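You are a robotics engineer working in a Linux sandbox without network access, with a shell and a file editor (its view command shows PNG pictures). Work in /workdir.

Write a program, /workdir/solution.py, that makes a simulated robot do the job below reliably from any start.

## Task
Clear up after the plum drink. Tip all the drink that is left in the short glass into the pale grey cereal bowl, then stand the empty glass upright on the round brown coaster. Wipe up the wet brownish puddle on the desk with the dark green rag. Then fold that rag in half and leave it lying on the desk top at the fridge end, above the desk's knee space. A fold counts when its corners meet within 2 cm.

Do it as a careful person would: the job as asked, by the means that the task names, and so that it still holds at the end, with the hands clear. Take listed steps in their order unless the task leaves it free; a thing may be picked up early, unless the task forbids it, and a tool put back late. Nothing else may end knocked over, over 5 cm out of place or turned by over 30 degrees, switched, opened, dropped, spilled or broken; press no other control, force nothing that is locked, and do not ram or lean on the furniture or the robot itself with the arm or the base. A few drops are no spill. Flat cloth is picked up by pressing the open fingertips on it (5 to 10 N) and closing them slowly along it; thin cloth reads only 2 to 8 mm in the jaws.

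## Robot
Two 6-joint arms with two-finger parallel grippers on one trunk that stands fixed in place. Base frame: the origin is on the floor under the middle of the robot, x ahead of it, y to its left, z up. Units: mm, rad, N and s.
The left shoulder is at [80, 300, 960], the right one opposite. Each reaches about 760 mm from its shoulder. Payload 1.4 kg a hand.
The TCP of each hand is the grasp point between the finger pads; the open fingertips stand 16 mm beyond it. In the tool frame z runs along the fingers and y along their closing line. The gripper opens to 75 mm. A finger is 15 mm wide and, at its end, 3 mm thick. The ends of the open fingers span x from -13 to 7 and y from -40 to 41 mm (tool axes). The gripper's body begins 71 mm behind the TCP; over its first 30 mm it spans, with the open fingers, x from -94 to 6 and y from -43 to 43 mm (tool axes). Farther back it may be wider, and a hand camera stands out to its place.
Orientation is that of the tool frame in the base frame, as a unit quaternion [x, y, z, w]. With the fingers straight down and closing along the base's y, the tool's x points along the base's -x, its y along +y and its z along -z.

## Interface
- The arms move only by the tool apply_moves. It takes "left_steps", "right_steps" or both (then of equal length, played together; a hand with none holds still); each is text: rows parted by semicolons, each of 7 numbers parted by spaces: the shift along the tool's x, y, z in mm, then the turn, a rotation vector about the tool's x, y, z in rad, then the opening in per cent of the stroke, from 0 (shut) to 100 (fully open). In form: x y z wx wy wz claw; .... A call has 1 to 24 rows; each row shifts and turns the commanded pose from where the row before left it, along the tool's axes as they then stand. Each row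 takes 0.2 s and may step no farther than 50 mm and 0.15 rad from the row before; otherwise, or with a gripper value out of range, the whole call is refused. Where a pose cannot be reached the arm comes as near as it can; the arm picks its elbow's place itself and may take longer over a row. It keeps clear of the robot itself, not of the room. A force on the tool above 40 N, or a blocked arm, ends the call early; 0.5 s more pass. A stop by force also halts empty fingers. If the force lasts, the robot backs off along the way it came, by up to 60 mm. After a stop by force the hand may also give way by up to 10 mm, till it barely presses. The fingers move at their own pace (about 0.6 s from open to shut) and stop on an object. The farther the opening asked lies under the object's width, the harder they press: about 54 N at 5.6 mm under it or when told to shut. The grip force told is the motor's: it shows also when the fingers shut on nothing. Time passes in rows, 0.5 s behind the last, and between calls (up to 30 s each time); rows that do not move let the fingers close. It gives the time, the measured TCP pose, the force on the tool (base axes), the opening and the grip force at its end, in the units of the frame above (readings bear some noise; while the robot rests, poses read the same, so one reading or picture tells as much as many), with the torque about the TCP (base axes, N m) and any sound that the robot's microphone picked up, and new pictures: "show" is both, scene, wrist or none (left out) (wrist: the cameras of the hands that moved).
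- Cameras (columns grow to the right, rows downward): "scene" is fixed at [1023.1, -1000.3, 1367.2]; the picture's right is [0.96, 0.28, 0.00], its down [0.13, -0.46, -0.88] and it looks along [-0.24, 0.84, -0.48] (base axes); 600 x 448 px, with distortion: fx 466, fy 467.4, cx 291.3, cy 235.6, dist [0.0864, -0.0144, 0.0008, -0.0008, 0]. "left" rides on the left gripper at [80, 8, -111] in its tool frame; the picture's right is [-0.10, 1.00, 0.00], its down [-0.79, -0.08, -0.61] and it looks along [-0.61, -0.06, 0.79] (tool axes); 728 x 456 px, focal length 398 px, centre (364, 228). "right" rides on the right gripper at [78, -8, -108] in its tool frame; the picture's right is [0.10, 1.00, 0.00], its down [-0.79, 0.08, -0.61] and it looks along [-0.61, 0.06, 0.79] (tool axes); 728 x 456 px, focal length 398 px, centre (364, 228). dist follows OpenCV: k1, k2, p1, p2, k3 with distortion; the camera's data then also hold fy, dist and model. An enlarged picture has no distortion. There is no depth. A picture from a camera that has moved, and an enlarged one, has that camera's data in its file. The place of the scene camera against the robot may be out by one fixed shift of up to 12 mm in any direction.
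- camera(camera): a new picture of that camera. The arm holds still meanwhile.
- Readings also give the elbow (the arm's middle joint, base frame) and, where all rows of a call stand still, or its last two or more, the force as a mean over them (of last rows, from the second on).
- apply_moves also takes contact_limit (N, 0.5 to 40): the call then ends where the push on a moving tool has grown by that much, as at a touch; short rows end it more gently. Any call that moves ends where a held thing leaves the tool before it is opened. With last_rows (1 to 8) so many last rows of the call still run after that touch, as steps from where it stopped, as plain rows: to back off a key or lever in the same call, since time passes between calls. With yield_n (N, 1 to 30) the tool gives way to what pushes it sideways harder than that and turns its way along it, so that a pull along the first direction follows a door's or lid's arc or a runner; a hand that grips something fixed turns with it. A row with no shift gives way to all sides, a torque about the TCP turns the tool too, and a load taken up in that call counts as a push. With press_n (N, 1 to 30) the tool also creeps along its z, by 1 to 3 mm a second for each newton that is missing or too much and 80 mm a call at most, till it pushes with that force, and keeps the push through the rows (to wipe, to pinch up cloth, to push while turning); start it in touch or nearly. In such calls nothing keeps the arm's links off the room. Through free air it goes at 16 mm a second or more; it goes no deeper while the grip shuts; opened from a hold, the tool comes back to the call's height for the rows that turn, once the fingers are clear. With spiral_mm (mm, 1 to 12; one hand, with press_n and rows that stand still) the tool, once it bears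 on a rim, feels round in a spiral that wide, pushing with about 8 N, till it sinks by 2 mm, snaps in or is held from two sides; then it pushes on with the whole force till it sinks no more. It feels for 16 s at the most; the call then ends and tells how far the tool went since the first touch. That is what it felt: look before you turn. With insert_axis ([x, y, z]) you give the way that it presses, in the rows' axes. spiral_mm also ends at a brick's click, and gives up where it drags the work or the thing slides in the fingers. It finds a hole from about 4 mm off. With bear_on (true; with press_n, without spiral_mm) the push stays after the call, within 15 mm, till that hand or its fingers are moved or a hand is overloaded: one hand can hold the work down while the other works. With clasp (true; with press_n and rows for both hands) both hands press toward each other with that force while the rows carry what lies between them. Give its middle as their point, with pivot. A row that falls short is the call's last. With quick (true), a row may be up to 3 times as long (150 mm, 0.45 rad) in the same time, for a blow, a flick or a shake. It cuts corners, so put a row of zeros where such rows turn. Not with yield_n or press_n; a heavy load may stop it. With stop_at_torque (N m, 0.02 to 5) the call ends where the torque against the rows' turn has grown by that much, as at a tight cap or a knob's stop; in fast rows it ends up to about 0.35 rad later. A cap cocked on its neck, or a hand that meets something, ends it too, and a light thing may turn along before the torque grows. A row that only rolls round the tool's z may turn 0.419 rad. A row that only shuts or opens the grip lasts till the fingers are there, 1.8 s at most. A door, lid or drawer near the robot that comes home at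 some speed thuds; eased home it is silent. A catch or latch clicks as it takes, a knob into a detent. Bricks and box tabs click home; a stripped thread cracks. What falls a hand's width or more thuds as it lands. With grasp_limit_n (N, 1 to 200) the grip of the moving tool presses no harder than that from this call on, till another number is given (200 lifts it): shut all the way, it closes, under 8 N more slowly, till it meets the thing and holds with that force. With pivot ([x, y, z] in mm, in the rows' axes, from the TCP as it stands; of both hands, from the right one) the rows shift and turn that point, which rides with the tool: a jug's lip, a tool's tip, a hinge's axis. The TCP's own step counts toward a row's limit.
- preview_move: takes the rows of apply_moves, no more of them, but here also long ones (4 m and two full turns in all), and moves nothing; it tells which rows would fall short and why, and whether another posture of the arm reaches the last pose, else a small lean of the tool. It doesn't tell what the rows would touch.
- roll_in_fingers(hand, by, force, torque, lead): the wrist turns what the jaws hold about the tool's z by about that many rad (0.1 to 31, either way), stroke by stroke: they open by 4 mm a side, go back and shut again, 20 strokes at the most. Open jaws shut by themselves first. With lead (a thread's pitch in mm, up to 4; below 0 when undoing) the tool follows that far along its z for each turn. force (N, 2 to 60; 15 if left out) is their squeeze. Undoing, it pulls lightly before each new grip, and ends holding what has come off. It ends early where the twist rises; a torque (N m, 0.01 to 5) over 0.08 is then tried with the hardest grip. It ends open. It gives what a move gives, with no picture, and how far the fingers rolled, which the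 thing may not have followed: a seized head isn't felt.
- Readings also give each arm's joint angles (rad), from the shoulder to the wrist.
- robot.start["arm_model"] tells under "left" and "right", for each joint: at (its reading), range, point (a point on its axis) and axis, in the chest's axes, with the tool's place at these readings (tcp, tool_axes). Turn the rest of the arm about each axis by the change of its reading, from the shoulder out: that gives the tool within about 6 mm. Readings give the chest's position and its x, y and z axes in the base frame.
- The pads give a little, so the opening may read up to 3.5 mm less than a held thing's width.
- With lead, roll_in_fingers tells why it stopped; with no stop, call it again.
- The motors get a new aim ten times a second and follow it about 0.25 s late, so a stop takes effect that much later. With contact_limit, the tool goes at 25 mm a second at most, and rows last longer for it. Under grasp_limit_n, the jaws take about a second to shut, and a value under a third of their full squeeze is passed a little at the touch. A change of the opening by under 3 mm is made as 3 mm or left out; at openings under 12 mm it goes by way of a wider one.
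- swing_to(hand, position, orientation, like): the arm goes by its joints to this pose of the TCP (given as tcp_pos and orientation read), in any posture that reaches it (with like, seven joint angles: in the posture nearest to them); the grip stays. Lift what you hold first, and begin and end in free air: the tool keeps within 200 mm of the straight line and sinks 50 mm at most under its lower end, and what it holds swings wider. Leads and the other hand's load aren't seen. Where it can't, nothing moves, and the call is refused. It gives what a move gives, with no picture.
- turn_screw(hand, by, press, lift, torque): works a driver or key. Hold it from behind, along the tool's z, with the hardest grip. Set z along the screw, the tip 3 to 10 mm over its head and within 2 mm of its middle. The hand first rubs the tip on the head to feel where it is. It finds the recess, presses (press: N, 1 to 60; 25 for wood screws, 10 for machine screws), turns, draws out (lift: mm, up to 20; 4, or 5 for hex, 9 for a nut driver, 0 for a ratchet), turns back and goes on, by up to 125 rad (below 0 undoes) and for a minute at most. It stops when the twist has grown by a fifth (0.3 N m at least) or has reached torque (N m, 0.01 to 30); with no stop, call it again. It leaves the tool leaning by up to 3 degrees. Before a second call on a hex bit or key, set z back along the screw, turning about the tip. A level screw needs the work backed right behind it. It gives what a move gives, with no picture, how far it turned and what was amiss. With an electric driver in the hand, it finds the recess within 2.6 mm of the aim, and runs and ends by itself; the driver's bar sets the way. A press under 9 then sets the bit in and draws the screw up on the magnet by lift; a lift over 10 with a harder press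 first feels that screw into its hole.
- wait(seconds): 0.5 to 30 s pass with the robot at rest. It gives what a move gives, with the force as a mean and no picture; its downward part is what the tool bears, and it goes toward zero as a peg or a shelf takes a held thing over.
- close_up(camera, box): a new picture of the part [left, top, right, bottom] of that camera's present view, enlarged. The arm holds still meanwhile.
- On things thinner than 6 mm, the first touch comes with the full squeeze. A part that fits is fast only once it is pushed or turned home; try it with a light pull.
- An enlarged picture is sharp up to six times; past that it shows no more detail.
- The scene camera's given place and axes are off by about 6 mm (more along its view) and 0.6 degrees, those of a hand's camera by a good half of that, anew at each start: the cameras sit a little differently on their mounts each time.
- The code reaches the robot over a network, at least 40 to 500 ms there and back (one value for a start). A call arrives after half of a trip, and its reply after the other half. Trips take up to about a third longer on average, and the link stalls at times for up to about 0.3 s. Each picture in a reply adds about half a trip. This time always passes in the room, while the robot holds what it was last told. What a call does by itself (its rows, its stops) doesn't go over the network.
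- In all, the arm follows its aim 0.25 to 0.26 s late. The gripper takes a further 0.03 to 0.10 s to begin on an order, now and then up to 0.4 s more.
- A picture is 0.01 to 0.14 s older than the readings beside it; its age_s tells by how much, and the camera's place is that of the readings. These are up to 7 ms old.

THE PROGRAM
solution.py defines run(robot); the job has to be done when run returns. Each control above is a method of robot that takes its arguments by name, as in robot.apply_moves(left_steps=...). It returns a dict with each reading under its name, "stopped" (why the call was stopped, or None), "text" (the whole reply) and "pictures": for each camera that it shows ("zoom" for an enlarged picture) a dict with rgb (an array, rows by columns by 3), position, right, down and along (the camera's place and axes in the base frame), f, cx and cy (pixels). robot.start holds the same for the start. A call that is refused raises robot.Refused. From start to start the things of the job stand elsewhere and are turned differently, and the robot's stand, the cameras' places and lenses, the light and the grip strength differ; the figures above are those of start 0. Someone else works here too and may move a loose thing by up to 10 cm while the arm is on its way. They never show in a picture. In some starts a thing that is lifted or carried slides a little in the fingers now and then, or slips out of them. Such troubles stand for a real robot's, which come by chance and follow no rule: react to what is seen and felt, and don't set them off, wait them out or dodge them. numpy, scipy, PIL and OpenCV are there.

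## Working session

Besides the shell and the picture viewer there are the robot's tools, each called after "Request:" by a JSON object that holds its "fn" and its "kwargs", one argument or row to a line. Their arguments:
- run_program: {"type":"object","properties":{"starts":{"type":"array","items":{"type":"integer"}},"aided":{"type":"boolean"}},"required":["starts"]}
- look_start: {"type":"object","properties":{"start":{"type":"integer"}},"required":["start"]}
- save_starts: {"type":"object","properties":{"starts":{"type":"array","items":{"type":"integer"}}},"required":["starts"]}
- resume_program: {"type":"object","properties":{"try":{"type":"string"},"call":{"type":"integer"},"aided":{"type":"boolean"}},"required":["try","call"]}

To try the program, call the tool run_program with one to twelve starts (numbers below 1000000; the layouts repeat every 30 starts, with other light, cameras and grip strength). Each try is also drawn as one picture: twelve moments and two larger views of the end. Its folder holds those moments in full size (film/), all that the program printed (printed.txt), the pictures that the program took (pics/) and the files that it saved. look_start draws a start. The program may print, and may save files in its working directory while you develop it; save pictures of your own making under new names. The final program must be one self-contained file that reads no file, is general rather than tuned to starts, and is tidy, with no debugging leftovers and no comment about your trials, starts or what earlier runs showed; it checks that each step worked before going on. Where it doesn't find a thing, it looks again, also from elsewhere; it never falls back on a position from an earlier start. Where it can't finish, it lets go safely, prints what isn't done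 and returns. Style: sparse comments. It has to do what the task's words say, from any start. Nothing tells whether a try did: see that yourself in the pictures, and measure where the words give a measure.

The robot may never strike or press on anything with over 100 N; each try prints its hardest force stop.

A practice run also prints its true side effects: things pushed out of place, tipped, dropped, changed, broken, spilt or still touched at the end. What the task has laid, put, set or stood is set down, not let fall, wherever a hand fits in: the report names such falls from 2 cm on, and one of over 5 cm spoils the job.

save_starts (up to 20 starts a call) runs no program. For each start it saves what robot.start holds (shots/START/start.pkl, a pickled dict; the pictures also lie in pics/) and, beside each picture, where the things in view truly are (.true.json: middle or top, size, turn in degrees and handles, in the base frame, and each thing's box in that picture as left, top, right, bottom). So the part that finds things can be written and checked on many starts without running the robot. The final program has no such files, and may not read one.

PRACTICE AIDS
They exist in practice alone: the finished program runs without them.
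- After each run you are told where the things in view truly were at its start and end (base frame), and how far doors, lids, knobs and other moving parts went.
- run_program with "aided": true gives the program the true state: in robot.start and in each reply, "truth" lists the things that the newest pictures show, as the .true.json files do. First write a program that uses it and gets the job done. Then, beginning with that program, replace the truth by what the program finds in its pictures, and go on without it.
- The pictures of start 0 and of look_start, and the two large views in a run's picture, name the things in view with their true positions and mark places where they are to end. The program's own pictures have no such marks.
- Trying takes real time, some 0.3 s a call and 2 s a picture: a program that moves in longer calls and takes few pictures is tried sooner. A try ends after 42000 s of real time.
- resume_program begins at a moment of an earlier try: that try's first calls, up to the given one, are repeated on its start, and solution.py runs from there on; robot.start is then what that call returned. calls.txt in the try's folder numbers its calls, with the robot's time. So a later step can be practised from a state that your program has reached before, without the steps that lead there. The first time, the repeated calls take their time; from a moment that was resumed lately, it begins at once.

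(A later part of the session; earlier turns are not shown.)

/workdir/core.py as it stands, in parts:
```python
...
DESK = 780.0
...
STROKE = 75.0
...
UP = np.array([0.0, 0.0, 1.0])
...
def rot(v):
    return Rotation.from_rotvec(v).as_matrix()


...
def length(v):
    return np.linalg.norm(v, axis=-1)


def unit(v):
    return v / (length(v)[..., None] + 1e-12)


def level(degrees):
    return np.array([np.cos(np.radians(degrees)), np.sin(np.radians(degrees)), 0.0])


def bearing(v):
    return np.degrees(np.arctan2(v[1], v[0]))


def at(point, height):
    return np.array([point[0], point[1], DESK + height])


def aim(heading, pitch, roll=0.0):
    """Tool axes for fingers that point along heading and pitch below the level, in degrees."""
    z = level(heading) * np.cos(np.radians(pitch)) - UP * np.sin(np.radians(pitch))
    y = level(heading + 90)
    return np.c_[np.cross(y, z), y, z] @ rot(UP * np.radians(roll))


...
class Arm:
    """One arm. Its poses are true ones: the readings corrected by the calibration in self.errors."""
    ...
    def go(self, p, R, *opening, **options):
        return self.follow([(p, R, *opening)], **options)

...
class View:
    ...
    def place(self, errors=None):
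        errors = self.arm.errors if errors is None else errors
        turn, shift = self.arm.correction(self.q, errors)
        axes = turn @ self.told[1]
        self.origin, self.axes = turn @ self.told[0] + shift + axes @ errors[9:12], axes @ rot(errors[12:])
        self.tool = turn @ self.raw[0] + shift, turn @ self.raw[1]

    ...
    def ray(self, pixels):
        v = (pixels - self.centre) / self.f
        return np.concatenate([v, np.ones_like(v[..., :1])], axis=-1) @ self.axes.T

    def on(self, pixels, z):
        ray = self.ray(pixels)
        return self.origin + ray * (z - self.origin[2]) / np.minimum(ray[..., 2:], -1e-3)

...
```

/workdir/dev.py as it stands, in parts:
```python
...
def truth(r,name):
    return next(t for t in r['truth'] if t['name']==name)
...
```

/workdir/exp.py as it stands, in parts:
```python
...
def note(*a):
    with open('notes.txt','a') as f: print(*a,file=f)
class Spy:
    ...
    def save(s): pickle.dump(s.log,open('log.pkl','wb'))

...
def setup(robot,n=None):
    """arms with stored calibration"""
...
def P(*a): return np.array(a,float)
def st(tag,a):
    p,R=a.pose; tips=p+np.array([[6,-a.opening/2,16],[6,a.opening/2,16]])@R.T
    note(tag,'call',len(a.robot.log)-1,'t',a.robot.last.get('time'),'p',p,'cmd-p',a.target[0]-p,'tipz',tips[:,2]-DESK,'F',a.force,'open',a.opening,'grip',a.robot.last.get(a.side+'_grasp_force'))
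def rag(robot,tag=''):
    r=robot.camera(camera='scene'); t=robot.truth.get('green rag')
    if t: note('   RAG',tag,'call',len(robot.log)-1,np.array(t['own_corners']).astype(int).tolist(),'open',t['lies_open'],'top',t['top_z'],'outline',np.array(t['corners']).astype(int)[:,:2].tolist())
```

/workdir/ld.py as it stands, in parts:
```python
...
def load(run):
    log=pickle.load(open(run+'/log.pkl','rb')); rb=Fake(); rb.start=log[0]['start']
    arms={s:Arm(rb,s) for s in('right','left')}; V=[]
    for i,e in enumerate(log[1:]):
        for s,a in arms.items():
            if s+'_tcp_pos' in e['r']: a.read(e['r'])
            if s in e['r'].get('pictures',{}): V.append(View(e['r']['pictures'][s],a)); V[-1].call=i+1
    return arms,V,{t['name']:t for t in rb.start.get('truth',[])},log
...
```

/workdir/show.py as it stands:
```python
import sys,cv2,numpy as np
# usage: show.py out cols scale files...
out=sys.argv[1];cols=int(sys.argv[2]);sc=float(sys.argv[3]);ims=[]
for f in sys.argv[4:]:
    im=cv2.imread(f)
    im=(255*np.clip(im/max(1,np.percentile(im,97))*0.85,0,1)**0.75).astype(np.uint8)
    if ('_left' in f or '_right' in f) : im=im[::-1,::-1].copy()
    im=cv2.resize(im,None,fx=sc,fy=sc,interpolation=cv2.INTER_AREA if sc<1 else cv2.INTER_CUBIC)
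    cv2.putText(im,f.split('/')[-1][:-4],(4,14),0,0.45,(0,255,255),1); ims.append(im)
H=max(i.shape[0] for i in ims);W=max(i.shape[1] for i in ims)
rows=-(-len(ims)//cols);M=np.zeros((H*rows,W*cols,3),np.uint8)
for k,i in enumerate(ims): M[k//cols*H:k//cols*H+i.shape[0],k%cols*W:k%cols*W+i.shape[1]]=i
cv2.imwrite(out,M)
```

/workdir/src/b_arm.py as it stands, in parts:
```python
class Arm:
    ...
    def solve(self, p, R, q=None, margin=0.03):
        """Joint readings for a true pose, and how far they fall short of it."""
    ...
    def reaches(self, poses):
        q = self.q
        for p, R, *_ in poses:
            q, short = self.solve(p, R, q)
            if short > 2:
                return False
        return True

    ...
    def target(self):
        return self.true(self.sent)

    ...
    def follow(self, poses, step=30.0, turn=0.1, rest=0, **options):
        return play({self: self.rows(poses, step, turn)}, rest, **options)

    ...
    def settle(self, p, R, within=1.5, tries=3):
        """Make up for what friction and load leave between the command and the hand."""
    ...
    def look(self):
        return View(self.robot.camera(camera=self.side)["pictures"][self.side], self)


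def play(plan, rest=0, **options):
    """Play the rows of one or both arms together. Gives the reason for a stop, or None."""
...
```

```bash
cd /workdir && for s in 1 25 38 5; do echo == $s; cat runs/009_start$s/notes.txt; done; cat > crop.py <<'E'
import sys,cv2,numpy as np
# crop.py cols x0 y0 x1 y1 scale files (upright coords)
cols=int(sys.argv[1]);x0,y0,x1,y1=map(int,sys.argv[2:6]);sc=float(sys.argv[6]);ims=[]
for f in sys.argv[7:]:
    im=cv2.imread(f)
    im=(255*np.clip(im/max(1,np.percentile(im,97))*0.85,0,1)**0.65).astype(np.uint8)
    if ('_left' in f or '_right' in f) : im=im[::-1,::-1].copy()
    im=cv2.resize(im[y0:y1,x0:x1],None,fx=sc,fy=sc,interpolation=cv2.INTER_AREA if sc<1 else cv2.INTER_CUBIC)
    cv2.putText(im,f.split('/')[1][4:]+' '+f.split('/')[-1][:-4],(4,14),0,0.45,(0,0,255),1); ims.append(im)
H=max(i.shape[0] for i in ims);W=max(i.shape[1] for i in ims)
rows=-(-len(ims)//cols);M=np.zeros((H*rows,W*cols,3),np.uint8)
for k,i in enumerate(ims): M[k//cols*H:k//cols*H+i.shape[0],k%cols*W:k%cols*W+i.shape[1]]=i
cv2.imwrite('v/a.png',M)
E
python3 crop.py 4 220 100 480 330 1.4 $(for s in 1 25 38 5; do ls runs/009_start$s/pics/*_right.png | tail -4; done)
```

```text
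== 1
above call 4 t 7.1 p [545.8 248.3 816.3] cmd-p [-1.7  0.3 -0.3] tipz [19.8 19.8] F [-0.6 -0.1  1.4] open 40.0 grip 0.0
pressed call 5 t 9.8 p [544.9 248.6 808. ] cmd-p [-0.3 -0.   8. ] tipz [11.5 11.6] F [-6.3  0.9  3.7] open 39.8 grip 0.0
  STOP 7 stopped in row 6 (left hand): the held thing left the tool; the commanded pose is now the measured one
shut call 7 t 13.3 p [546.7 247.4 811.7] cmd-p [0. 0. 0.] tipz [15.3 15.2] F [-1.2 -0.5  2.1] open 15.6 grip 2.3
   RAG  call 10 [[457, 287, 783], [457, 272, 790], [617, 303, 790], [618, 306, 783]] open 0.49 top 802.0 outline [[655, 144], [618, 306], [457, 287], [484, 118]]
up call 11 t 16.2 p [542.1 247.8 834.2] cmd-p [ 3.2  0.6 15.9] tipz [37.8 37.8] F [ 6.8 -0.9 -1.6] open 8.6 grip 49.3
   RAG  call 13 [[464, 292, 783], [462, 279, 790], [605, 302, 795], [607, 304, 783]] open 0.44 top 823.0 outline [[653, 159], [607, 304], [464, 292], [481, 125]]
up call 14 t 19.0 p [595.3 216.6 911.2] cmd-p [-45.6   3.7  -1.1] tipz [114.5 113.9] F [-8.4  3.1 -3.8] open 8.3 grip 49.6
   RAG  call 16 [[520, 249, 783], [491, 244, 791], [630, 252, 796], [633, 245, 783]] open 0.27 top 843.0 outline [[663, 175], [652, 238], [491, 244], [485, 155]]
== 25
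above call 4 t 7.4 p [543.9 248.8 814.1] cmd-p [ 0.2 -0.1  1.9] tipz [17.7 17.6] F [ 0.4  1.  -1. ] open 40.0 grip 0.1
pressed call 5 t 10.3 p [546.6 248.9 808.3] cmd-p [-2.2 -0.2  7.7] tipz [11.9 11.8] F [-0.7 -0.8  4.9] open 39.8 grip 0.1
shut call 7 t 14.4 p [550.2 247.9 806.4] cmd-p [-5.7  0.9  9.7] tipz [9.8 9.8] F [1.3 0.1 9.2] open 8.8 grip 38.8
   RAG  call 10 [[465, 290, 783], [465, 276, 790], [618, 303, 790], [619, 305, 783]] open 0.47 top 803.0 outline [[654, 144], [619, 305], [465, 290], [485, 123]]
up call 11 t 18.1 p [543.3 249.5 822.5] cmd-p [ 1.9 -1.  27.6] tipz [26.  26.1] F [ 2.  -0.5 -1.5] open 8.6 grip 38.0
   RAG  call 13 [[460, 289, 783], [460, 275, 790], [607, 306, 791], [609, 308, 783]] open 0.46 top 815.0 outline [[654, 153], [609, 308], [460, 289], [484, 122]]
up call 14 t 21.4 p [557.8 225.8 873.1] cmd-p [-7.3 -7.7 37.5] tipz [76.5 76.4] F [-6.5  1.7 -1.4] open 8.6 grip 37.6
   RAG  call 16 [[516, 253, 783], [507, 250, 801], [607, 282, 830], [612, 276, 810]] open 0.33 top 867.0 outline [[659, 163], [607, 282], [481, 218], [482, 139]]
== 38
above call 4 t 7.1 p [540.2 263.4 814.1] cmd-p [ 1.  -0.3  1.9] tipz [18.3 17.9] F [-3.5  0.  -0.6] open 40.1 grip 0.2
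pressed call 5 t 9.8 p [542.3 262.3 807.3] cmd-p [-0.9  0.5  8.8] tipz [11.2 11.3] F [-1.   1.1  4.2] open 40.1 grip 0.1
shut call 7 t 19.1 p [545.1 262.3 805.1] cmd-p [-3.7  0.5 11. ] tipz [9.1 9.3] F [-4.7  0.   4.8] open 8.4 grip 35.0
   RAG  call 10 [[462, 290, 783], [469, 276, 790], [614, 301, 790], [617, 303, 783]] open 0.49 top 801.0 outline [[658, 143], [617, 303], [462, 290], [479, 121]]
up call 11 t 21.6 p [539.1 261.8 827.5] cmd-p [ 2.5 -0.  22.5] tipz [31.6 31.4] F [ 3.3 -0.7 -1.6] open 8.2 grip 34.2
   RAG  call 13 [[461, 289, 783], [466, 275, 790], [600, 304, 790], [601, 306, 783]] open 0.47 top 822.0 outline [[656, 151], [601, 306], [461, 289], [480, 120]]
up call 14 t 24.1 p [548.8 236.  884.1] cmd-p [-1.9 -5.8 25.3] tipz [88.  87.9] F [-7.   1.2 -2.2] open 8.2 grip 34.4
   RAG  call 16 [[526, 278, 784], [526, 249, 792], [561, 273, 802], [548, 260, 784]] open 0.28 top 878.0 outline [[623, 229], [526, 278], [483, 141], [655, 171]]
== 5
above call 4 t 7.0 p [546.4 184.  816.6] cmd-p [ 0.5 -0.1 -0.6] tipz [20.1 20.2] F [-8.   2.9 -0.5] open 70.5 grip 0.1
pressed call 5 t 9.7 p [548.7 184.5 807.4] cmd-p [-1.2 -1.   8.7] tipz [10.9 11. ] F [ 4.  -1.6  5.8] open 70.5 grip 0.0
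shut call 7 t 14.3 p [550.4 181.4 806.5] cmd-p [-3.   2.   9.6] tipz [10.1 10. ] F [1.3 0.2 5.2] open 11.7 grip 43.2
   RAG  call 10 [[473, 237, 783], [470, 224, 790], [607, 249, 791], [607, 250, 783]] open 0.4 top 816.0 outline [[647, 102], [607, 250], [473, 237], [490, 78]]
up call 11 t 16.5 p [545.5 183.  829.5] cmd-p [ 2.7  0.4 20.5] tipz [33.1 33. ] F [-4.9  2.  -2. ] open 11.6 grip 42.4
   RAG  call 13 [[470, 233, 783], [466, 223, 792], [612, 238, 793], [613, 238, 784]] open 0.36 top 837.0 outline [[647, 117], [613, 238], [470, 233], [485, 84]]
up call 14 t 18.3 p [571.1 165.  868.6] cmd-p [-15.8 -12.4  41.9] tipz [72.1 71.5] F [-10.2   3.2  -1.2] open 11.6 grip 42.4
   RAG  call 16 [[478, 222, 783], [468, 211, 796], [616, 222, 797], [621, 208, 783]] open 0.3 top 843.0 outline [[647, 141], [616, 222], [468, 211], [475, 95]]
```

View /workdir/v/a.png

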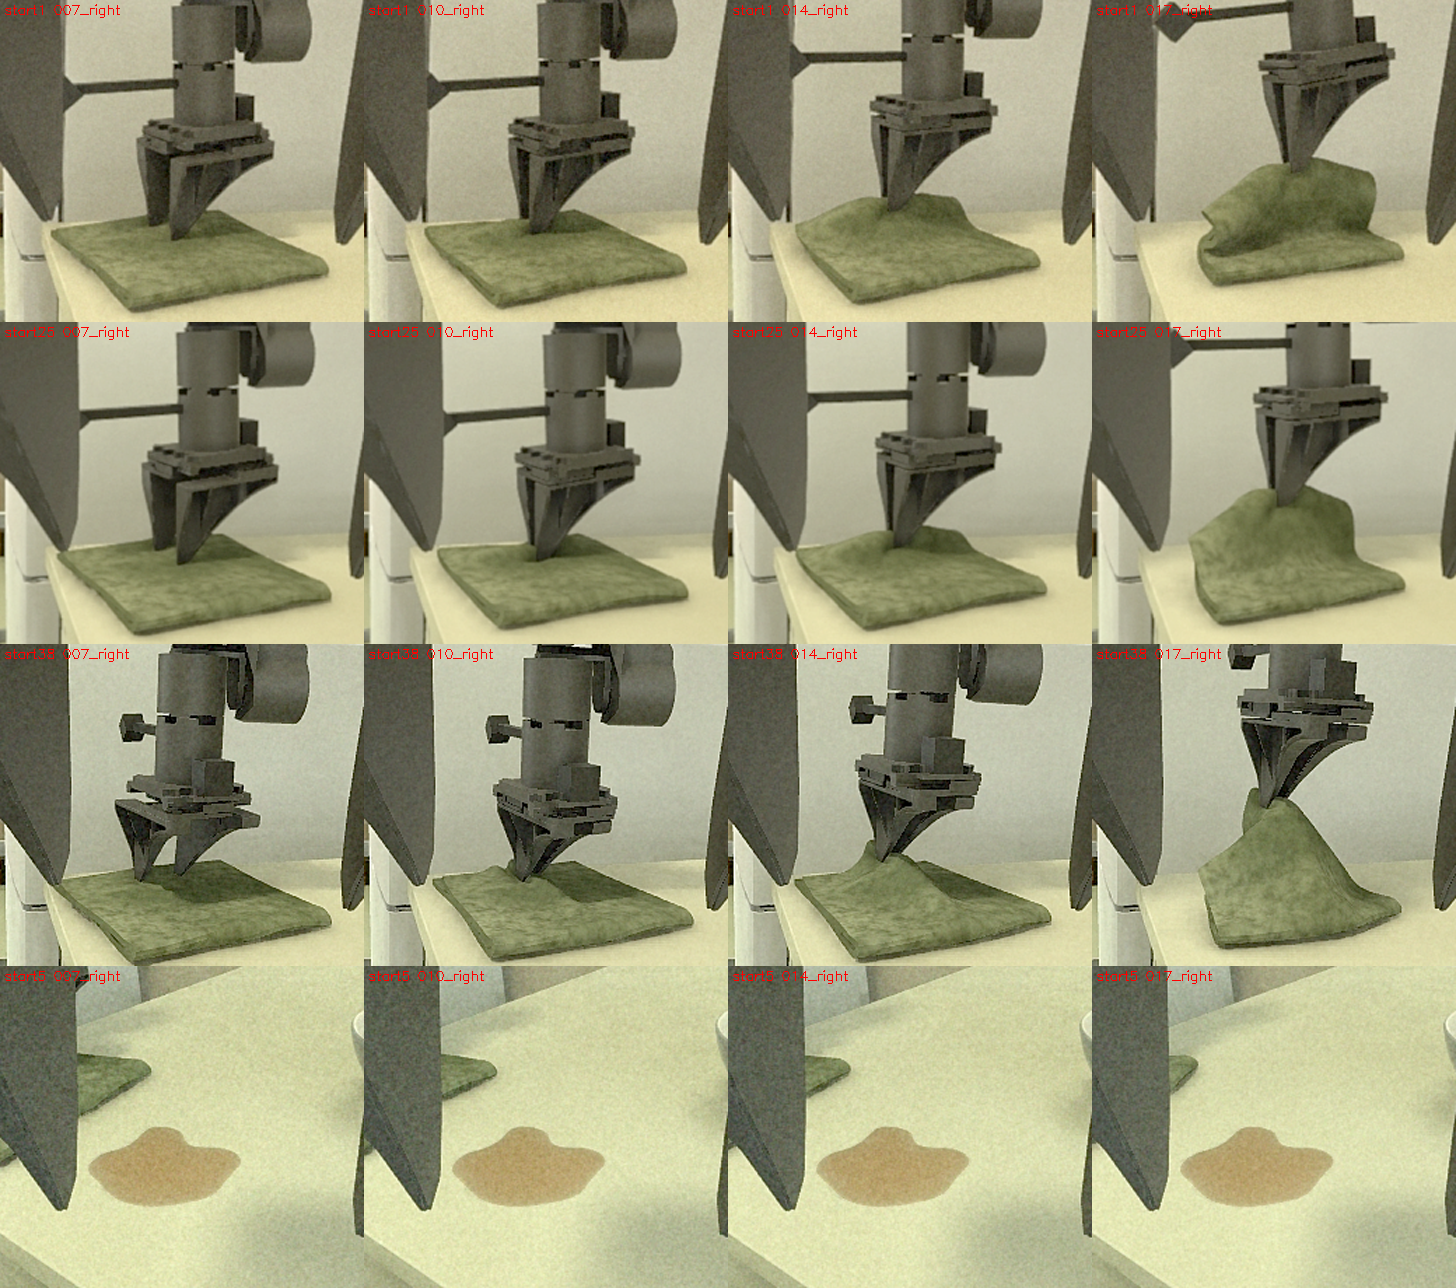

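```bash
cd /workdir && cat >> exp.py <<'E'
TIP=P(3,0,16)
def tipp(t,R): return t-R@TIP
def tip(a): p,R=a.pose; return p+R@TIP
def shut(a,frm,to,n=10,**k):
    return play({a:[(f"0 0 0 0 0 0 {c/STROKE*100:.2f}",a.sent,c) for c in np.linspace(frm,to,n+1)[1:]]},**k)
def watch(r,target,frm):
    """right camera looks at target from frm"""
    d=unit(target-frm); h=bearing(d); pit=np.degrees(np.arcsin(-d[2]))
    R=aim(h,pit+37.7-14); return frm-R@P(78,-8,-108),R
E
cat > solution.py <<'E'
import sys; sys.path.insert(0,'/workdir')
from exp import *
def run(robot):
    robot,r,l=setup(robot)
    try: main(robot,r,l)
    finally: robot.save()
def main(robot,r,l):
    C=np.array(robot.truth['green rag']['own_corners'])
    key=tuple(robot.truth['short glass']['centre'][:2])
    # opening, inner finger inboard, outer tip lower by, depth, along
    op,inb,drop,depth,al={(720,-245):(40,28,0,10,0),(788,-341):(40,28,4,10,0),(806,-302):(40,28,10,20,0),(751,-376):(40,28,4,10,-60)}[key]
    e=unit(C[2]-C[1])*P(1,1,0); n=np.cross(UP,e); mid=(C[1]+C[2])/2+al*e
    g=at(mid-n*(inb-op/2),0); R=rot(-e*drop/op)@aim(bearing(e),75)
    play({r:r.rows([watch(r,at(mid,10),P(400,mid[1]-330,960))],35,.13),l:l.rows([(tipp(at(g,90),R),R,op),(tipp(at(g,40),R),R,op)],35,.13)},rest=2)
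    l.settle(tipp(at(g,22),R),R); st('above',l)
    l.go(tipp(at(g,11-drop/2-depth),R),R,step=5,rest=2); st('pressed',l); r.look()
    shut(l,op,20,6); st('half',l); r.look()
    shut(l,20,0,6); st('shut',l); r.look(); rag(robot)
    l.go(tipp(at(g-n*10,50),R),R,step=10); st('up',l); r.look(); rag(robot)
    l.go(tipp(at(g-n*60,90),R),R,step=10); st('up',l); r.look(); rag(robot)
E
```

```text
(no output)
```

Request:
{"fn": "run_program", "kwargs": {
  "starts": [1,25,38,5],
  "aided": true
}}

```text
start 1: the program ran to its end; ended at 24 s after 15 calls; force stops 0; side effects: rag is still touched; rag was laid on the spill, not wiped over it; picture: runs/010_start1/film.png
truly, at the start (base frame, mm): short glass middle [720.0, -245.0, 816.0], turned -60.0 degrees; cereal bowl middle [753.0, -79.0, 814.0], turned 91.0 degrees; coaster middle [552.0, -328.0, 783.0], turned -77.0 degrees; green rag middle [553.0, 209.0, 787.0], its own corners [[446.0, 281.0, 783.0], [449.0, 266.0, 790.0], [626.0, 300.0, 790.0], [625.0, 303.0, 783.0]], 53% lying open; desk top fridge end top [790.0, -90.0, 780.0], turned -90.0 degrees; wide desk drawer middle [652.0, -76.0, 670.0], slid to 0.0 (shut 0.0, open 340.0)
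truly, at the end (base frame, mm): short glass middle [720.0, -245.0, 816.0], turned -60.0 degrees; cereal bowl middle [753.0, -79.0, 814.0], turned 91.0 degrees; coaster middle [552.0, -328.0, 783.0], turned -77.0 degrees; green rag middle [554.0, 198.0, 813.0], its own corners [[528.0, 248.0, 811.0], [506.0, 250.0, 829.0], [578.0, 264.0, 842.0], [564.0, 251.0, 801.0]], 34% lying open; desk top fridge end top [790.0, -90.0, 780.0], turned -90.0 degrees; wide desk drawer middle [652.0, -76.0, 670.0], slid to 0.0 (shut 0.0, open 340.0)
truly, parts that move: wide desk drawer slides from 0 (shut) to 340 (open) mm: 0 at the start, 0 to 0 on the way, 0 at the end; chair seat turns from 0 (shut) to 360 (open) degrees: 0 at the start, 0 to 0 on the way, 0 at the end

start 25: the program ran to its end; ended at 22 s after 15 calls; force stops 0; side effects: rag is still touched; rag was laid on the spill, not wiped over it; picture: runs/010_start25/film.png
truly, at the start (base frame, mm): short glass middle [788.0, -341.0, 816.0], turned -50.0 degrees; cereal bowl middle [682.0, -147.0, 814.0], turned -125.0 degrees; coaster middle [549.0, -369.0, 783.0], turned -68.0 degrees; green rag middle [553.0, 209.0, 787.0], its own corners [[446.0, 281.0, 783.0], [449.0, 266.0, 790.0], [626.0, 300.0, 790.0], [625.0, 303.0, 783.0]], 53% lying open; desk top fridge end top [790.0, -90.0, 780.0], turned -90.0 degrees; wide desk drawer middle [652.0, -76.0, 670.0], slid to 0.0 (shut 0.0, open 340.0)
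truly, at the end (base frame, mm): short glass middle [788.0, -341.0, 816.0], turned -50.0 degrees; cereal bowl middle [682.0, -147.0, 814.0], turned -125.0 degrees; coaster middle [549.0, -369.0, 783.0], turned -68.0 degrees; green rag middle [555.0, 194.0, 818.0], its own corners [[529.0, 255.0, 824.0], [510.0, 247.0, 833.0], [588.0, 264.0, 850.0], [573.0, 263.0, 837.0]], 32% lying open; desk top fridge end top [790.0, -90.0, 780.0], turned -90.0 degrees; wide desk drawer middle [652.0, -76.0, 670.0], slid to 0.0 (shut 0.0, open 340.0)
truly, parts that move: wide desk drawer slides from 0 (shut) to 340 (open) mm: 0 at the start, 0 to 0 on the way, 0 at the end; chair seat turns from 0 (shut) to 360 (open) degrees: 0 at the start, 0 to 0 on the way, 0 at the end

start 38: the program ran to its end; ended at 19 s after 15 calls; force stops 0; side effects: rag is still touched; rag was laid on the spill, not wiped over it; picture: runs/010_start38/film.png
truly, at the start (base frame, mm): short glass middle [806.0, -302.0, 816.0], turned 132.0 degrees; cereal bowl middle [800.0, -113.0, 814.0], turned 151.0 degrees; coaster middle [560.0, -284.0, 783.0], turned 13.0 degrees; green rag middle [553.0, 209.0, 787.0], its own corners [[446.0, 281.0, 783.0], [449.0, 266.0, 790.0], [626.0, 300.0, 790.0], [625.0, 303.0, 783.0]], 53% lying open; wide desk drawer middle [652.0, -76.0, 670.0], slid to 0.0 (shut 0.0, open 340.0)
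truly, at the end (base frame, mm): short glass middle [806.0, -302.0, 816.0], turned 132.0 degrees; cereal bowl middle [800.0, -113.0, 814.0], turned 151.0 degrees; coaster middle [560.0, -284.0, 783.0], turned 13.0 degrees; green rag middle [553.0, 198.0, 810.0], its own corners [[527.0, 253.0, 800.0], [505.0, 250.0, 814.0], [585.0, 269.0, 837.0], [571.0, 260.0, 813.0]], 35% lying open; wide desk drawer middle [652.0, -76.0, 670.0], slid to 0.0 (shut 0.0, open 340.0)
truly, parts that move: wide desk drawer slides from 0 (shut) to 340 (open) mm: 0 at the start, 0 to 0 on the way, 0 at the end; chair seat turns from 0 (shut) to 360 (open) degrees: 0 at the start, 0 to 0 on the way, 0 at the end

start 5: the program ran to its end; ended at 17 s after 15 calls; force stops 0; side effects: rag is still touched; rag was laid on the spill, not wiped over it; picture: runs/010_start5/film.png
truly, at the start (base frame, mm): short glass middle [751.0, -376.0, 816.0], turned 174.0 degrees; cereal bowl middle [723.0, -160.0, 814.0], turned -1.0 degrees; coaster middle [513.0, -287.0, 783.0], turned 13.0 degrees; green rag middle [553.0, 159.0, 787.0], its own corners [[446.0, 231.0, 783.0], [449.0, 216.0, 790.0], [626.0, 250.0, 790.0], [625.0, 253.0, 783.0]], 53% lying open; desk top fridge end top [790.0, -140.0, 780.0], turned -90.0 degrees; wide desk drawer middle [652.0, -126.0, 670.0], slid to 0.0 (shut 0.0, open 340.0)
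truly, at the end (base frame, mm): short glass middle [751.0, -376.0, 816.0], turned 174.0 degrees; cereal bowl middle [723.0, -160.0, 814.0], turned -1.0 degrees; coaster middle [513.0, -287.0, 783.0], turned 13.0 degrees; green rag middle [542.0, 146.0, 812.0], its own corners [[465.0, 166.0, 863.0], [466.0, 159.0, 879.0], [560.0, 221.0, 790.0], [561.0, 227.0, 783.0]], 34% lying open; desk top fridge end top [790.0, -140.0, 780.0], turned -90.0 degrees; wide desk drawer middle [652.0, -126.0, 670.0], slid to 0.0 (shut 0.0, open 340.0)
truly, parts that move: wide desk drawer slides from 0 (shut) to 340 (open) mm: 0 at the start, 0 to 0 on the way, 0 at the end; chair seat turns from 0 (shut) to 360 (open) degrees: 0 at the start, 0 to 0 on the way, 0 at the end
```

```bash
cd /workdir && for s in 1 25 38 5; do echo == $s; cat runs/010_start$s/notes.txt; done;  python3 crop.py 5 230 190 490 420 1.3 $(for s in 1 25 38 5; do ls runs/010_start$s/pics/*_right.png | tail -5; done)
```

```text
== 1
above call 2 t 4.9 p [538.5 274.7 818.3] cmd-p [-0.7  0.2 -0.1] tipz [21.3 21.3] F [0.  0.1 2.3] open 40.0 grip 0.0
pressed call 3 t 7.0 p [538.4 275.1 806.4] cmd-p [-1.3 -0.1 -9.2] tipz [9.4 9.3] F [-2.8  0.   4.4] open 40.0 grip 0.0
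half call 5 t 15.1 p [540.8 272.7 806.8] cmd-p [-3.7  2.5 -9.5] tipz [9.9 9.6] F [-3.6  0.3  3.9] open 19.2 grip 0.6
shut call 7 t 18.0 p [543.4 273.  807.2] cmd-p [ -6.3   2.2 -10. ] tipz [10.2 10.1] F [-3.4  0.5  5. ] open 7.3 grip 31.3
   RAG  call 9 [[461, 293, 783], [462, 280, 790], [619, 305, 791], [622, 307, 784]] open 0.49 top 804.0 outline [[655, 145], [622, 307], [461, 293], [479, 125]]
up call 10 t 20.7 p [536.2 265.5 832.2] cmd-p [ 4.5 -0.8 14.3] tipz [35.3 35.3] F [-0.9  0.3 -3. ] open 7.0 grip 31.4
   RAG  call 12 [[462, 291, 783], [457, 277, 798], [609, 303, 817], [609, 310, 796]] open 0.47 top 826.0 outline [[656, 153], [609, 310], [462, 291], [479, 123]]
up call 13 t 23.5 p [547.7 217.1 882.6] cmd-p [ 1.6 -1.3  3.6] tipz [85.6 85.6] F [-6.1  2.  -3.1] open 7.0 grip 30.9
   RAG  call 15 [[528, 248, 811], [506, 250, 829], [578, 264, 843], [564, 251, 801]] open 0.34 top 877.0 outline [[656, 153], [627, 244], [473, 217], [479, 123]]
== 25
above call 2 t 5.0 p [537.6 276.9 819.4] cmd-p [-0.2 -0.3 -1.2] tipz [24.4 20.5] F [-1.9  0.6  1.8] open 40.0 grip 0.0
pressed call 3 t 7.3 p [539.6 276.5 805.7] cmd-p [ -2.5   0.1 -10.5] tipz [10.7  6.8] F [-1.1  0.5  5. ] open 40.0 grip 0.2
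half call 5 t 11.1 p [541.6 274.4 805.2] cmd-p [ -4.4   2.3 -10.1] tipz [9.4 7.2] F [-3.  -0.2  4.7] open 19.6 grip 0.9
shut call 7 t 14.1 p [544.2 272.7 805.6] cmd-p [ -6.8   4.1 -10.5] tipz [9.2 8.2] F [-1.   0.2  4.7] open 8.8 grip 41.1
   RAG  call 9 [[464, 295, 783], [462, 280, 790], [619, 304, 791], [619, 307, 784]] open 0.49 top 802.0 outline [[656, 145], [619, 307], [464, 295], [478, 124]]
up call 10 t 17.3 p [535.6 265.6 830.7] cmd-p [ 4.4  0.7 15.5] tipz [34.3 33.4] F [ 0.4  0.7 -3. ] open 8.6 grip 41.0
   RAG  call 12 [[464, 289, 783], [461, 273, 790], [604, 306, 804], [603, 309, 794]] open 0.47 top 826.0 outline [[655, 153], [603, 309], [464, 289], [479, 119]]
up call 13 t 20.8 p [547.8 216.3 884.3] cmd-p [1.1 1.2 1.7] tipz [87.9 87. ] F [-6.6  1.5 -1.5] open 8.6 grip 41.0
   RAG  call 15 [[529, 255, 824], [510, 247, 833], [588, 264, 850], [572, 263, 837]] open 0.32 top 881.0 outline [[655, 153], [613, 249], [476, 206], [479, 118]]
== 38
above call 2 t 4.7 p [537.9 278.9 817.2] cmd-p [-0.8 -0.1  0.5] tipz [25.7 15.7] F [0.1 0.1 1.9] open 40.1 grip 0.0
pressed call 3 t 7.3 p [539.6 277.3 804.4] cmd-p [ -2.7   3.4 -22.5] tipz [12.9  2.9] F [-1.3  1.5 11.1] open 39.8 grip 0.1
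half call 5 t 10.7 p [543.3 276.8 802.3] cmd-p [ -6.3   3.8 -20.6] tipz [8.4 3.3] F [-4.   0.1  8.5] open 19.4 grip 0.3
shut call 7 t 13.0 p [545.4 275.8 801.3] cmd-p [ -8.2   4.7 -19.7] tipz [5.8 4.1] F [-4.7  0.5  7.8] open 6.2 grip 33.5
   RAG  call 9 [[459, 292, 783], [458, 276, 790], [625, 304, 790], [625, 306, 783]] open 0.51 top 801.0 outline [[656, 144], [625, 306], [459, 292], [479, 121]]
up call 10 t 15.5 p [534.2 269.2 829.6] cmd-p [ 4.8 -1.5 16. ] tipz [34.  32.4] F [ 4.3  1.3 -2.1] open 6.2 grip 33.4
   RAG  call 12 [[453, 284, 783], [452, 268, 790], [604, 308, 800], [600, 309, 783]] open 0.49 top 825.0 outline [[656, 154], [604, 308], [453, 284], [481, 115]]
up call 13 t 18.1 p [547.2 220.9 874.8] cmd-p [ 1.1 -1.9 10.8] tipz [79.1 77.5] F [-7.1  0.7 -2.9] open 6.2 grip 33.0
   RAG  call 15 [[527, 253, 800], [505, 250, 814], [586, 270, 837], [571, 260, 813]] open 0.35 top 871.0 outline [[656, 154], [625, 249], [472, 217], [481, 114]]
== 5
above call 2 t 4.8 p [479.1 215.3 818.4] cmd-p [-0.6 -0.2 -0.3] tipz [23.6 19.4] F [-1.   0.1  1.5] open 40.0 grip 0.1
pressed call 3 t 6.8 p [480.4 214.9 803.9] cmd-p [-2.4  0.2 -8.8] tipz [9.1 4.9] F [-1.7  0.9  5.2] open 40.0 grip 0.1
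half call 5 t 10.1 p [482.5 213.2 804.3] cmd-p [-4.6  1.8 -9.2] tipz [8.4 6.3] F [-2.4  1.1  4.9] open 18.6 grip 0.7
shut call 7 t 12.5 p [484.  211.8 804.7] cmd-p [-6.3  3.2 -9.5] tipz [8.2 7.3] F [-3.6  0.2  4.9] open 7.9 grip 39.7
   RAG  call 9 [[459, 219, 785], [461, 214, 802], [624, 251, 790], [624, 253, 783]] open 0.49 top 806.0 outline [[652, 90], [624, 253], [459, 219], [472, 78]]
up call 10 t 14.7 p [477.5 205.8 834.4] cmd-p [ 3.6 -0.4 11.8] tipz [37.8 37.1] F [ 0.   0.  -2.8] open 7.5 grip 38.1
   RAG  call 12 [[452, 216, 813], [453, 209, 829], [610, 255, 797], [609, 258, 784]] open 0.47 top 832.0 outline [[645, 96], [609, 258], [452, 216], [467, 77]]
up call 13 t 17.1 p [489.8 155.5 884.4] cmd-p [0.1 0.8 1.6] tipz [87.8 87.1] F [-6.   3.1 -0.7] open 7.5 grip 37.8
   RAG  call 15 [[465, 166, 863], [465, 159, 879], [560, 221, 790], [561, 227, 783]] open 0.34 top 882.0 outline [[645, 97], [601, 204], [465, 166], [467, 72]]
```

View /workdir/v/a.png

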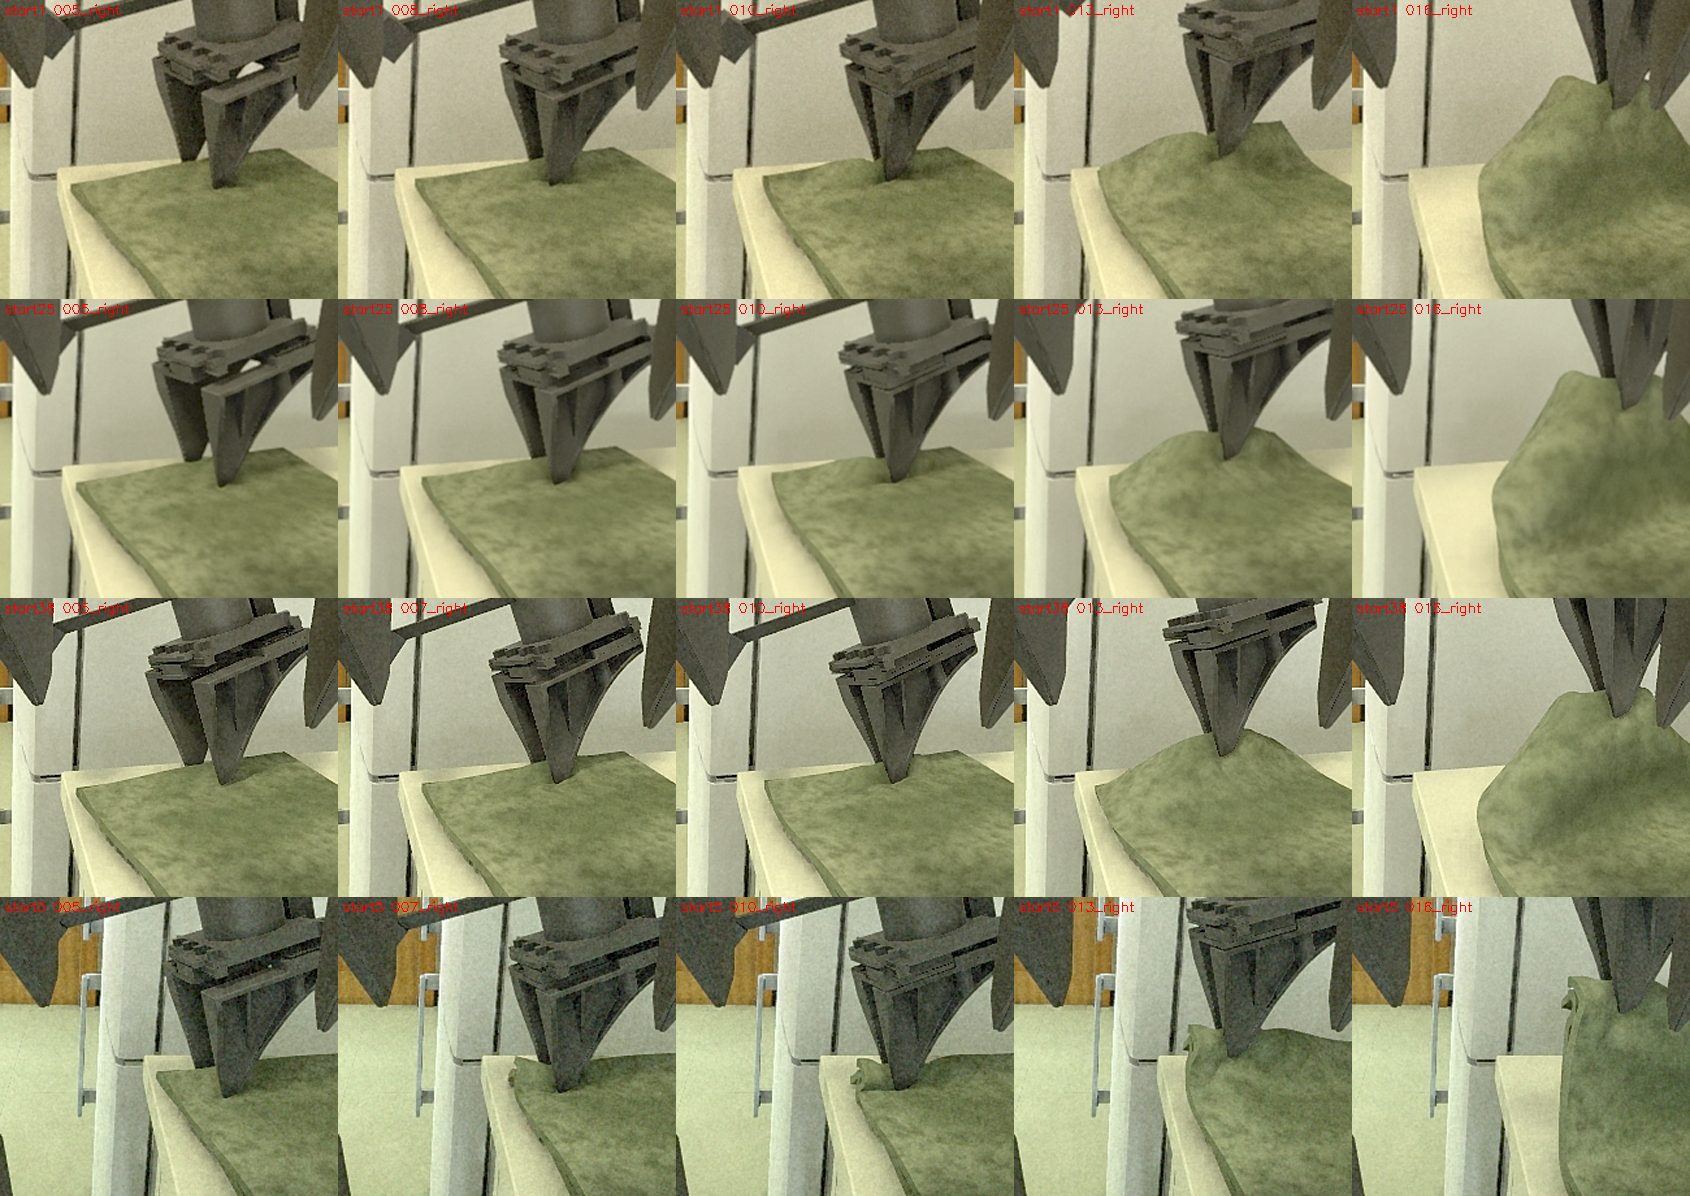

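```bash
cd /workdir && cat > t16.py <<'E'
from exp import *
class F: pass
c=pickle.load(open('cal/1.pkl','rb')); rb=F(); rb.start=c['start']
r,l=Arm(rb,'right'),Arm(rb,'left')
print(np.degrees(r.limits)); print(r.points); print(r.axes, r.tcp)
for cx,cy,th in [(520,60,0),(500,60,0),(480,60,0),(520,30,0),(500,30,0),(520,60,-15),(520,90,-15),(500,90,-15),(520,60,-30),(520,100,-30),(500,130,-25),(550,60,-15),(550,100,-20)]:
    out=[]
    for a,s in((l,1),(r,-1)):
        ok=[]
        for lean in range(0,60,5):
            R=aim(th-90*s,90-lean); t=P(cx,cy,0)+level(th+90)*s*68
            if a.reaches([(tipp(at(t,z),R),R) for z in (60,0,110)]): ok.append(lean)
        out.append(ok)
    print(cx,cy,th,out)
E
python3 t16.py; python3 show.py v/a.png 2 1.1 runs/007_start1/pics/{017_left,024_left,006_right,000_right}.png
```

```text
[[-148.  -88.    2.  -88.    2. -118.]
 [ 173.  118.  175.   88.  178.  118.]]
[[  59.9 -299.9  919.1]
 [  79.9 -299.8  960. ]
 [ 199.  -299.3 1195.6]
 [ 441.  -298.3 1124.7]
 [ 480.6 -298.1 1050.8]
 [ 441.1 -298.5 1015.4]]
[[ 0.  0.  1.]
 [-0.  1.  0.]
 [-0.  1.  0.]
 [-0.  1.  0.]
 [-1. -0. -0.]
 [ 0. -0. -1.]] [ 397.3 -299.6  884.4]
520 60 0 [[10, 15, 20, 25, 30, 35, 40, 45, 50, 55], [30, 35, 40, 45, 50, 55]]
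500 60 0 [[5, 10, 15, 20, 25, 30, 35, 40, 45, 50, 55], [25, 30, 35, 40, 45, 50, 55]]
480 60 0 [[0, 5, 10, 15, 20, 25, 30, 35, 40, 45, 50, 55], [20, 25, 30, 35, 40, 45, 50, 55]]
520 30 0 [[15, 20, 25, 30, 35, 40, 45, 50, 55], [25, 30, 35, 40, 45, 50, 55]]
500 30 0 [[10, 15, 20, 25, 30, 35, 40, 45, 50, 55], [20, 25, 30, 35, 40, 45, 50, 55]]
520 60 -15 [[], [20, 25, 30, 35, 40, 45, 50, 55]]
520 90 -15 [[], [25, 30, 35, 40, 45, 50, 55]]
500 90 -15 [[0, 5, 10, 15, 20, 25, 30, 35], [20, 25, 30, 35, 40, 45, 50, 55]]
520 60 -30 [[], [20, 25, 30, 35, 40, 45, 50, 55]]
520 100 -30 [[], [25, 30, 35, 40, 45, 50, 55]]
500 130 -25 [[0, 5, 10], [25, 30, 35, 40, 45, 50, 55]]
550 60 -15 [[], [30, 35, 40, 45, 50, 55]]
550 100 -20 [[], [30, 35, 40, 45, 50, 55]]
```

View /workdir/v/a.png

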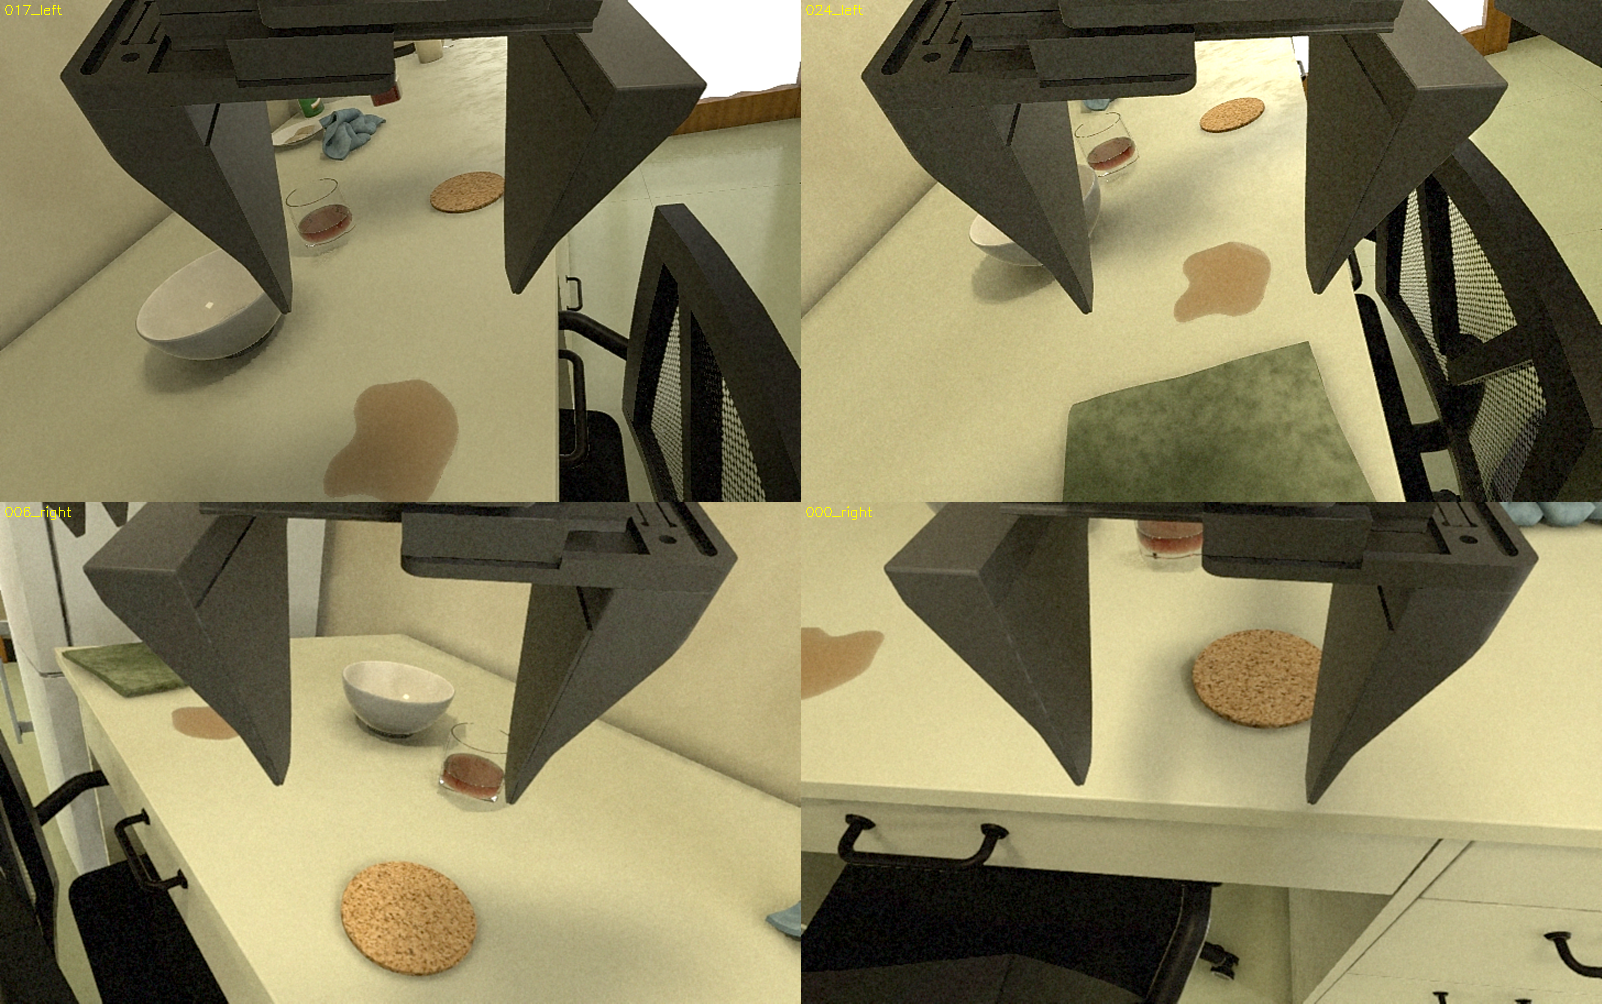

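```bash
cd /workdir && cat > t17.py <<'E'
from ld import *
arms,V,T,log=load('runs/007_start1'); c=pickle.load(open('cal/1.pkl','rb'))
for k,a in arms.items(): a.errors=c['errors'][k]
L=[v for v in V if v.arm.side=='left']
A=np.zeros((3,3));b=np.zeros(3)
for v,px in((L[4],(113,269)),(L[6],(137,328))):
    v.place(); d=unit(v.ray(np.array(px,float))); M=np.eye(3)-np.outer(d,d); A+=M; b+=M@v.origin
print(np.linalg.solve(A,b))
v=L[4]; print(v.on(np.array([727-800/1.1,455-400/1.1]),np.linalg.solve(A,b)[2]))
E
python3 t17.py
cat >> exp.py <<'E'
def ragpose(robot):
    robot.camera(camera='scene'); t=robot.truth['green rag']; O=np.array(t['corners']); O[:,2]=DESK
    c=O.mean(0); O=O[np.argsort([(bearing(o-c)+90)%360 for o in O])]   # back right, back left, front left, front right
    return O
def slide_truth(robot,l,goal,th):
    for k in range(2):
        O=ragpose(robot); c=O.mean(0); now=bearing(O[0]+O[1]-O[2]-O[3]); note('ragpose',c,now)
        if length((c-goal)[:2])<8 and abs(now-th)<3: return O
        R=aim(-20+(now-th)/2,68); R2=aim(-20-(now-th)/2,68)
        l.follow([(tipp(at(c,50),R),R,75),(tipp(at(c,20),R),R)],rest=1); l.go(tipp(at(c,0),R),R,step=5)
        off=tip(l)-c; off[2]=0
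        l.go(tipp(at(goal,0)+off,R2),R2,step=10,rest=1); st('slid',l)
        e=(goal+off-tip(l))*P(1,1,0); l.go(l.target[0]+e,R2,step=10,rest=1); st('slid',l)
        l.go(tipp(at(tip(l),20),R2),R2,step=10); l.go(tipp(at(goal,60),R2),R2)
    return ragpose(robot)
E
cat > solution.py <<'E'
import sys; sys.path.insert(0,'/workdir')
from exp import *
def run(robot):
    robot,r,l=setup(robot)
    try: main(robot,r,l)
    finally: robot.save()
def both(l,r,pl,pr,step=10,rest=0): return play({l:l.rows(pl,step,.1),r:r.rows(pr,step,.1)},rest)
def zoom(robot,p): 
    s=robot.start['pictures']['scene'] if 'pictures' in robot.start and 'scene' in robot.start['pictures'] else robot.camera(camera='scene')['pictures']['scene']
    v=(p-s['position'])@np.c_[s['right'],s['down'],s['along']]; u=s['f']*v[:2]/v[2]+[s['cx'],s['cy']]; w=s['f']*170/v[2]
    robot.close_up(camera='scene',box=[int(u[0]-w),int(u[1]-.75*w),int(u[0]+w),int(u[1]+.75*w)])
def main(robot,r,l):
    l.go(P(500,200,900),aim(-20,68))
    O=slide_truth(robot,l,P(525,60,780),0); c=O.mean(0)
    A,B=(O[1]+O[2])/2,(O[0]+O[3])/2; u=unit(A-B); th=bearing(u)-90
    A=A-u*25; B=B+u*20; RA,RB=aim(th-80,62),aim(th+80,58); op=40
    both(l,r,[(tipp(at(A,70),RA),RA,op),(tipp(at(A,25),RA),RA)],[(tipp(at(B+P(0,-100,0),150),RB),RB,op),(tipp(at(B,60),RB),RB),(tipp(at(B,25),RB),RB)],30,2)
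    l.settle(tipp(at(A,22),RA),RA); r.settle(tipp(at(B,22),RB),RB); st('L',l); st('R',r)
    def go(dx,z,o=None,**k):
        o=() if o is None else (o,)
        both(l,r,[(tipp(at(A+level(th)*dx,z),RA),RA,*o)],[(tipp(at(B+level(th)*dx,z),RB),RB,*o)],**k)
        st('L',l); st('R',r); rag(robot); zoom(robot,at(c,40))
    go(0,-2,step=5)
    play({a:[(f"0 0 0 0 0 0 {c/STROKE*100:.2f}",a.sent,c) for c in np.linspace(op,0,11)[1:]] for a in(l,r)}); rag(robot); zoom(robot,at(c,40)); l.look(); r.look()
    go(0,60); go(0,115); go(20,115)
    go(-5,85); go(-35,50); go(-55,22); 
    go(-55,22,30); go(-55,90); l.look(); r.look()
E
```

```text
[384.89674786  54.3383516  934.6914157 ]
[368.75028382  87.9347138  934.6914157 ]
```

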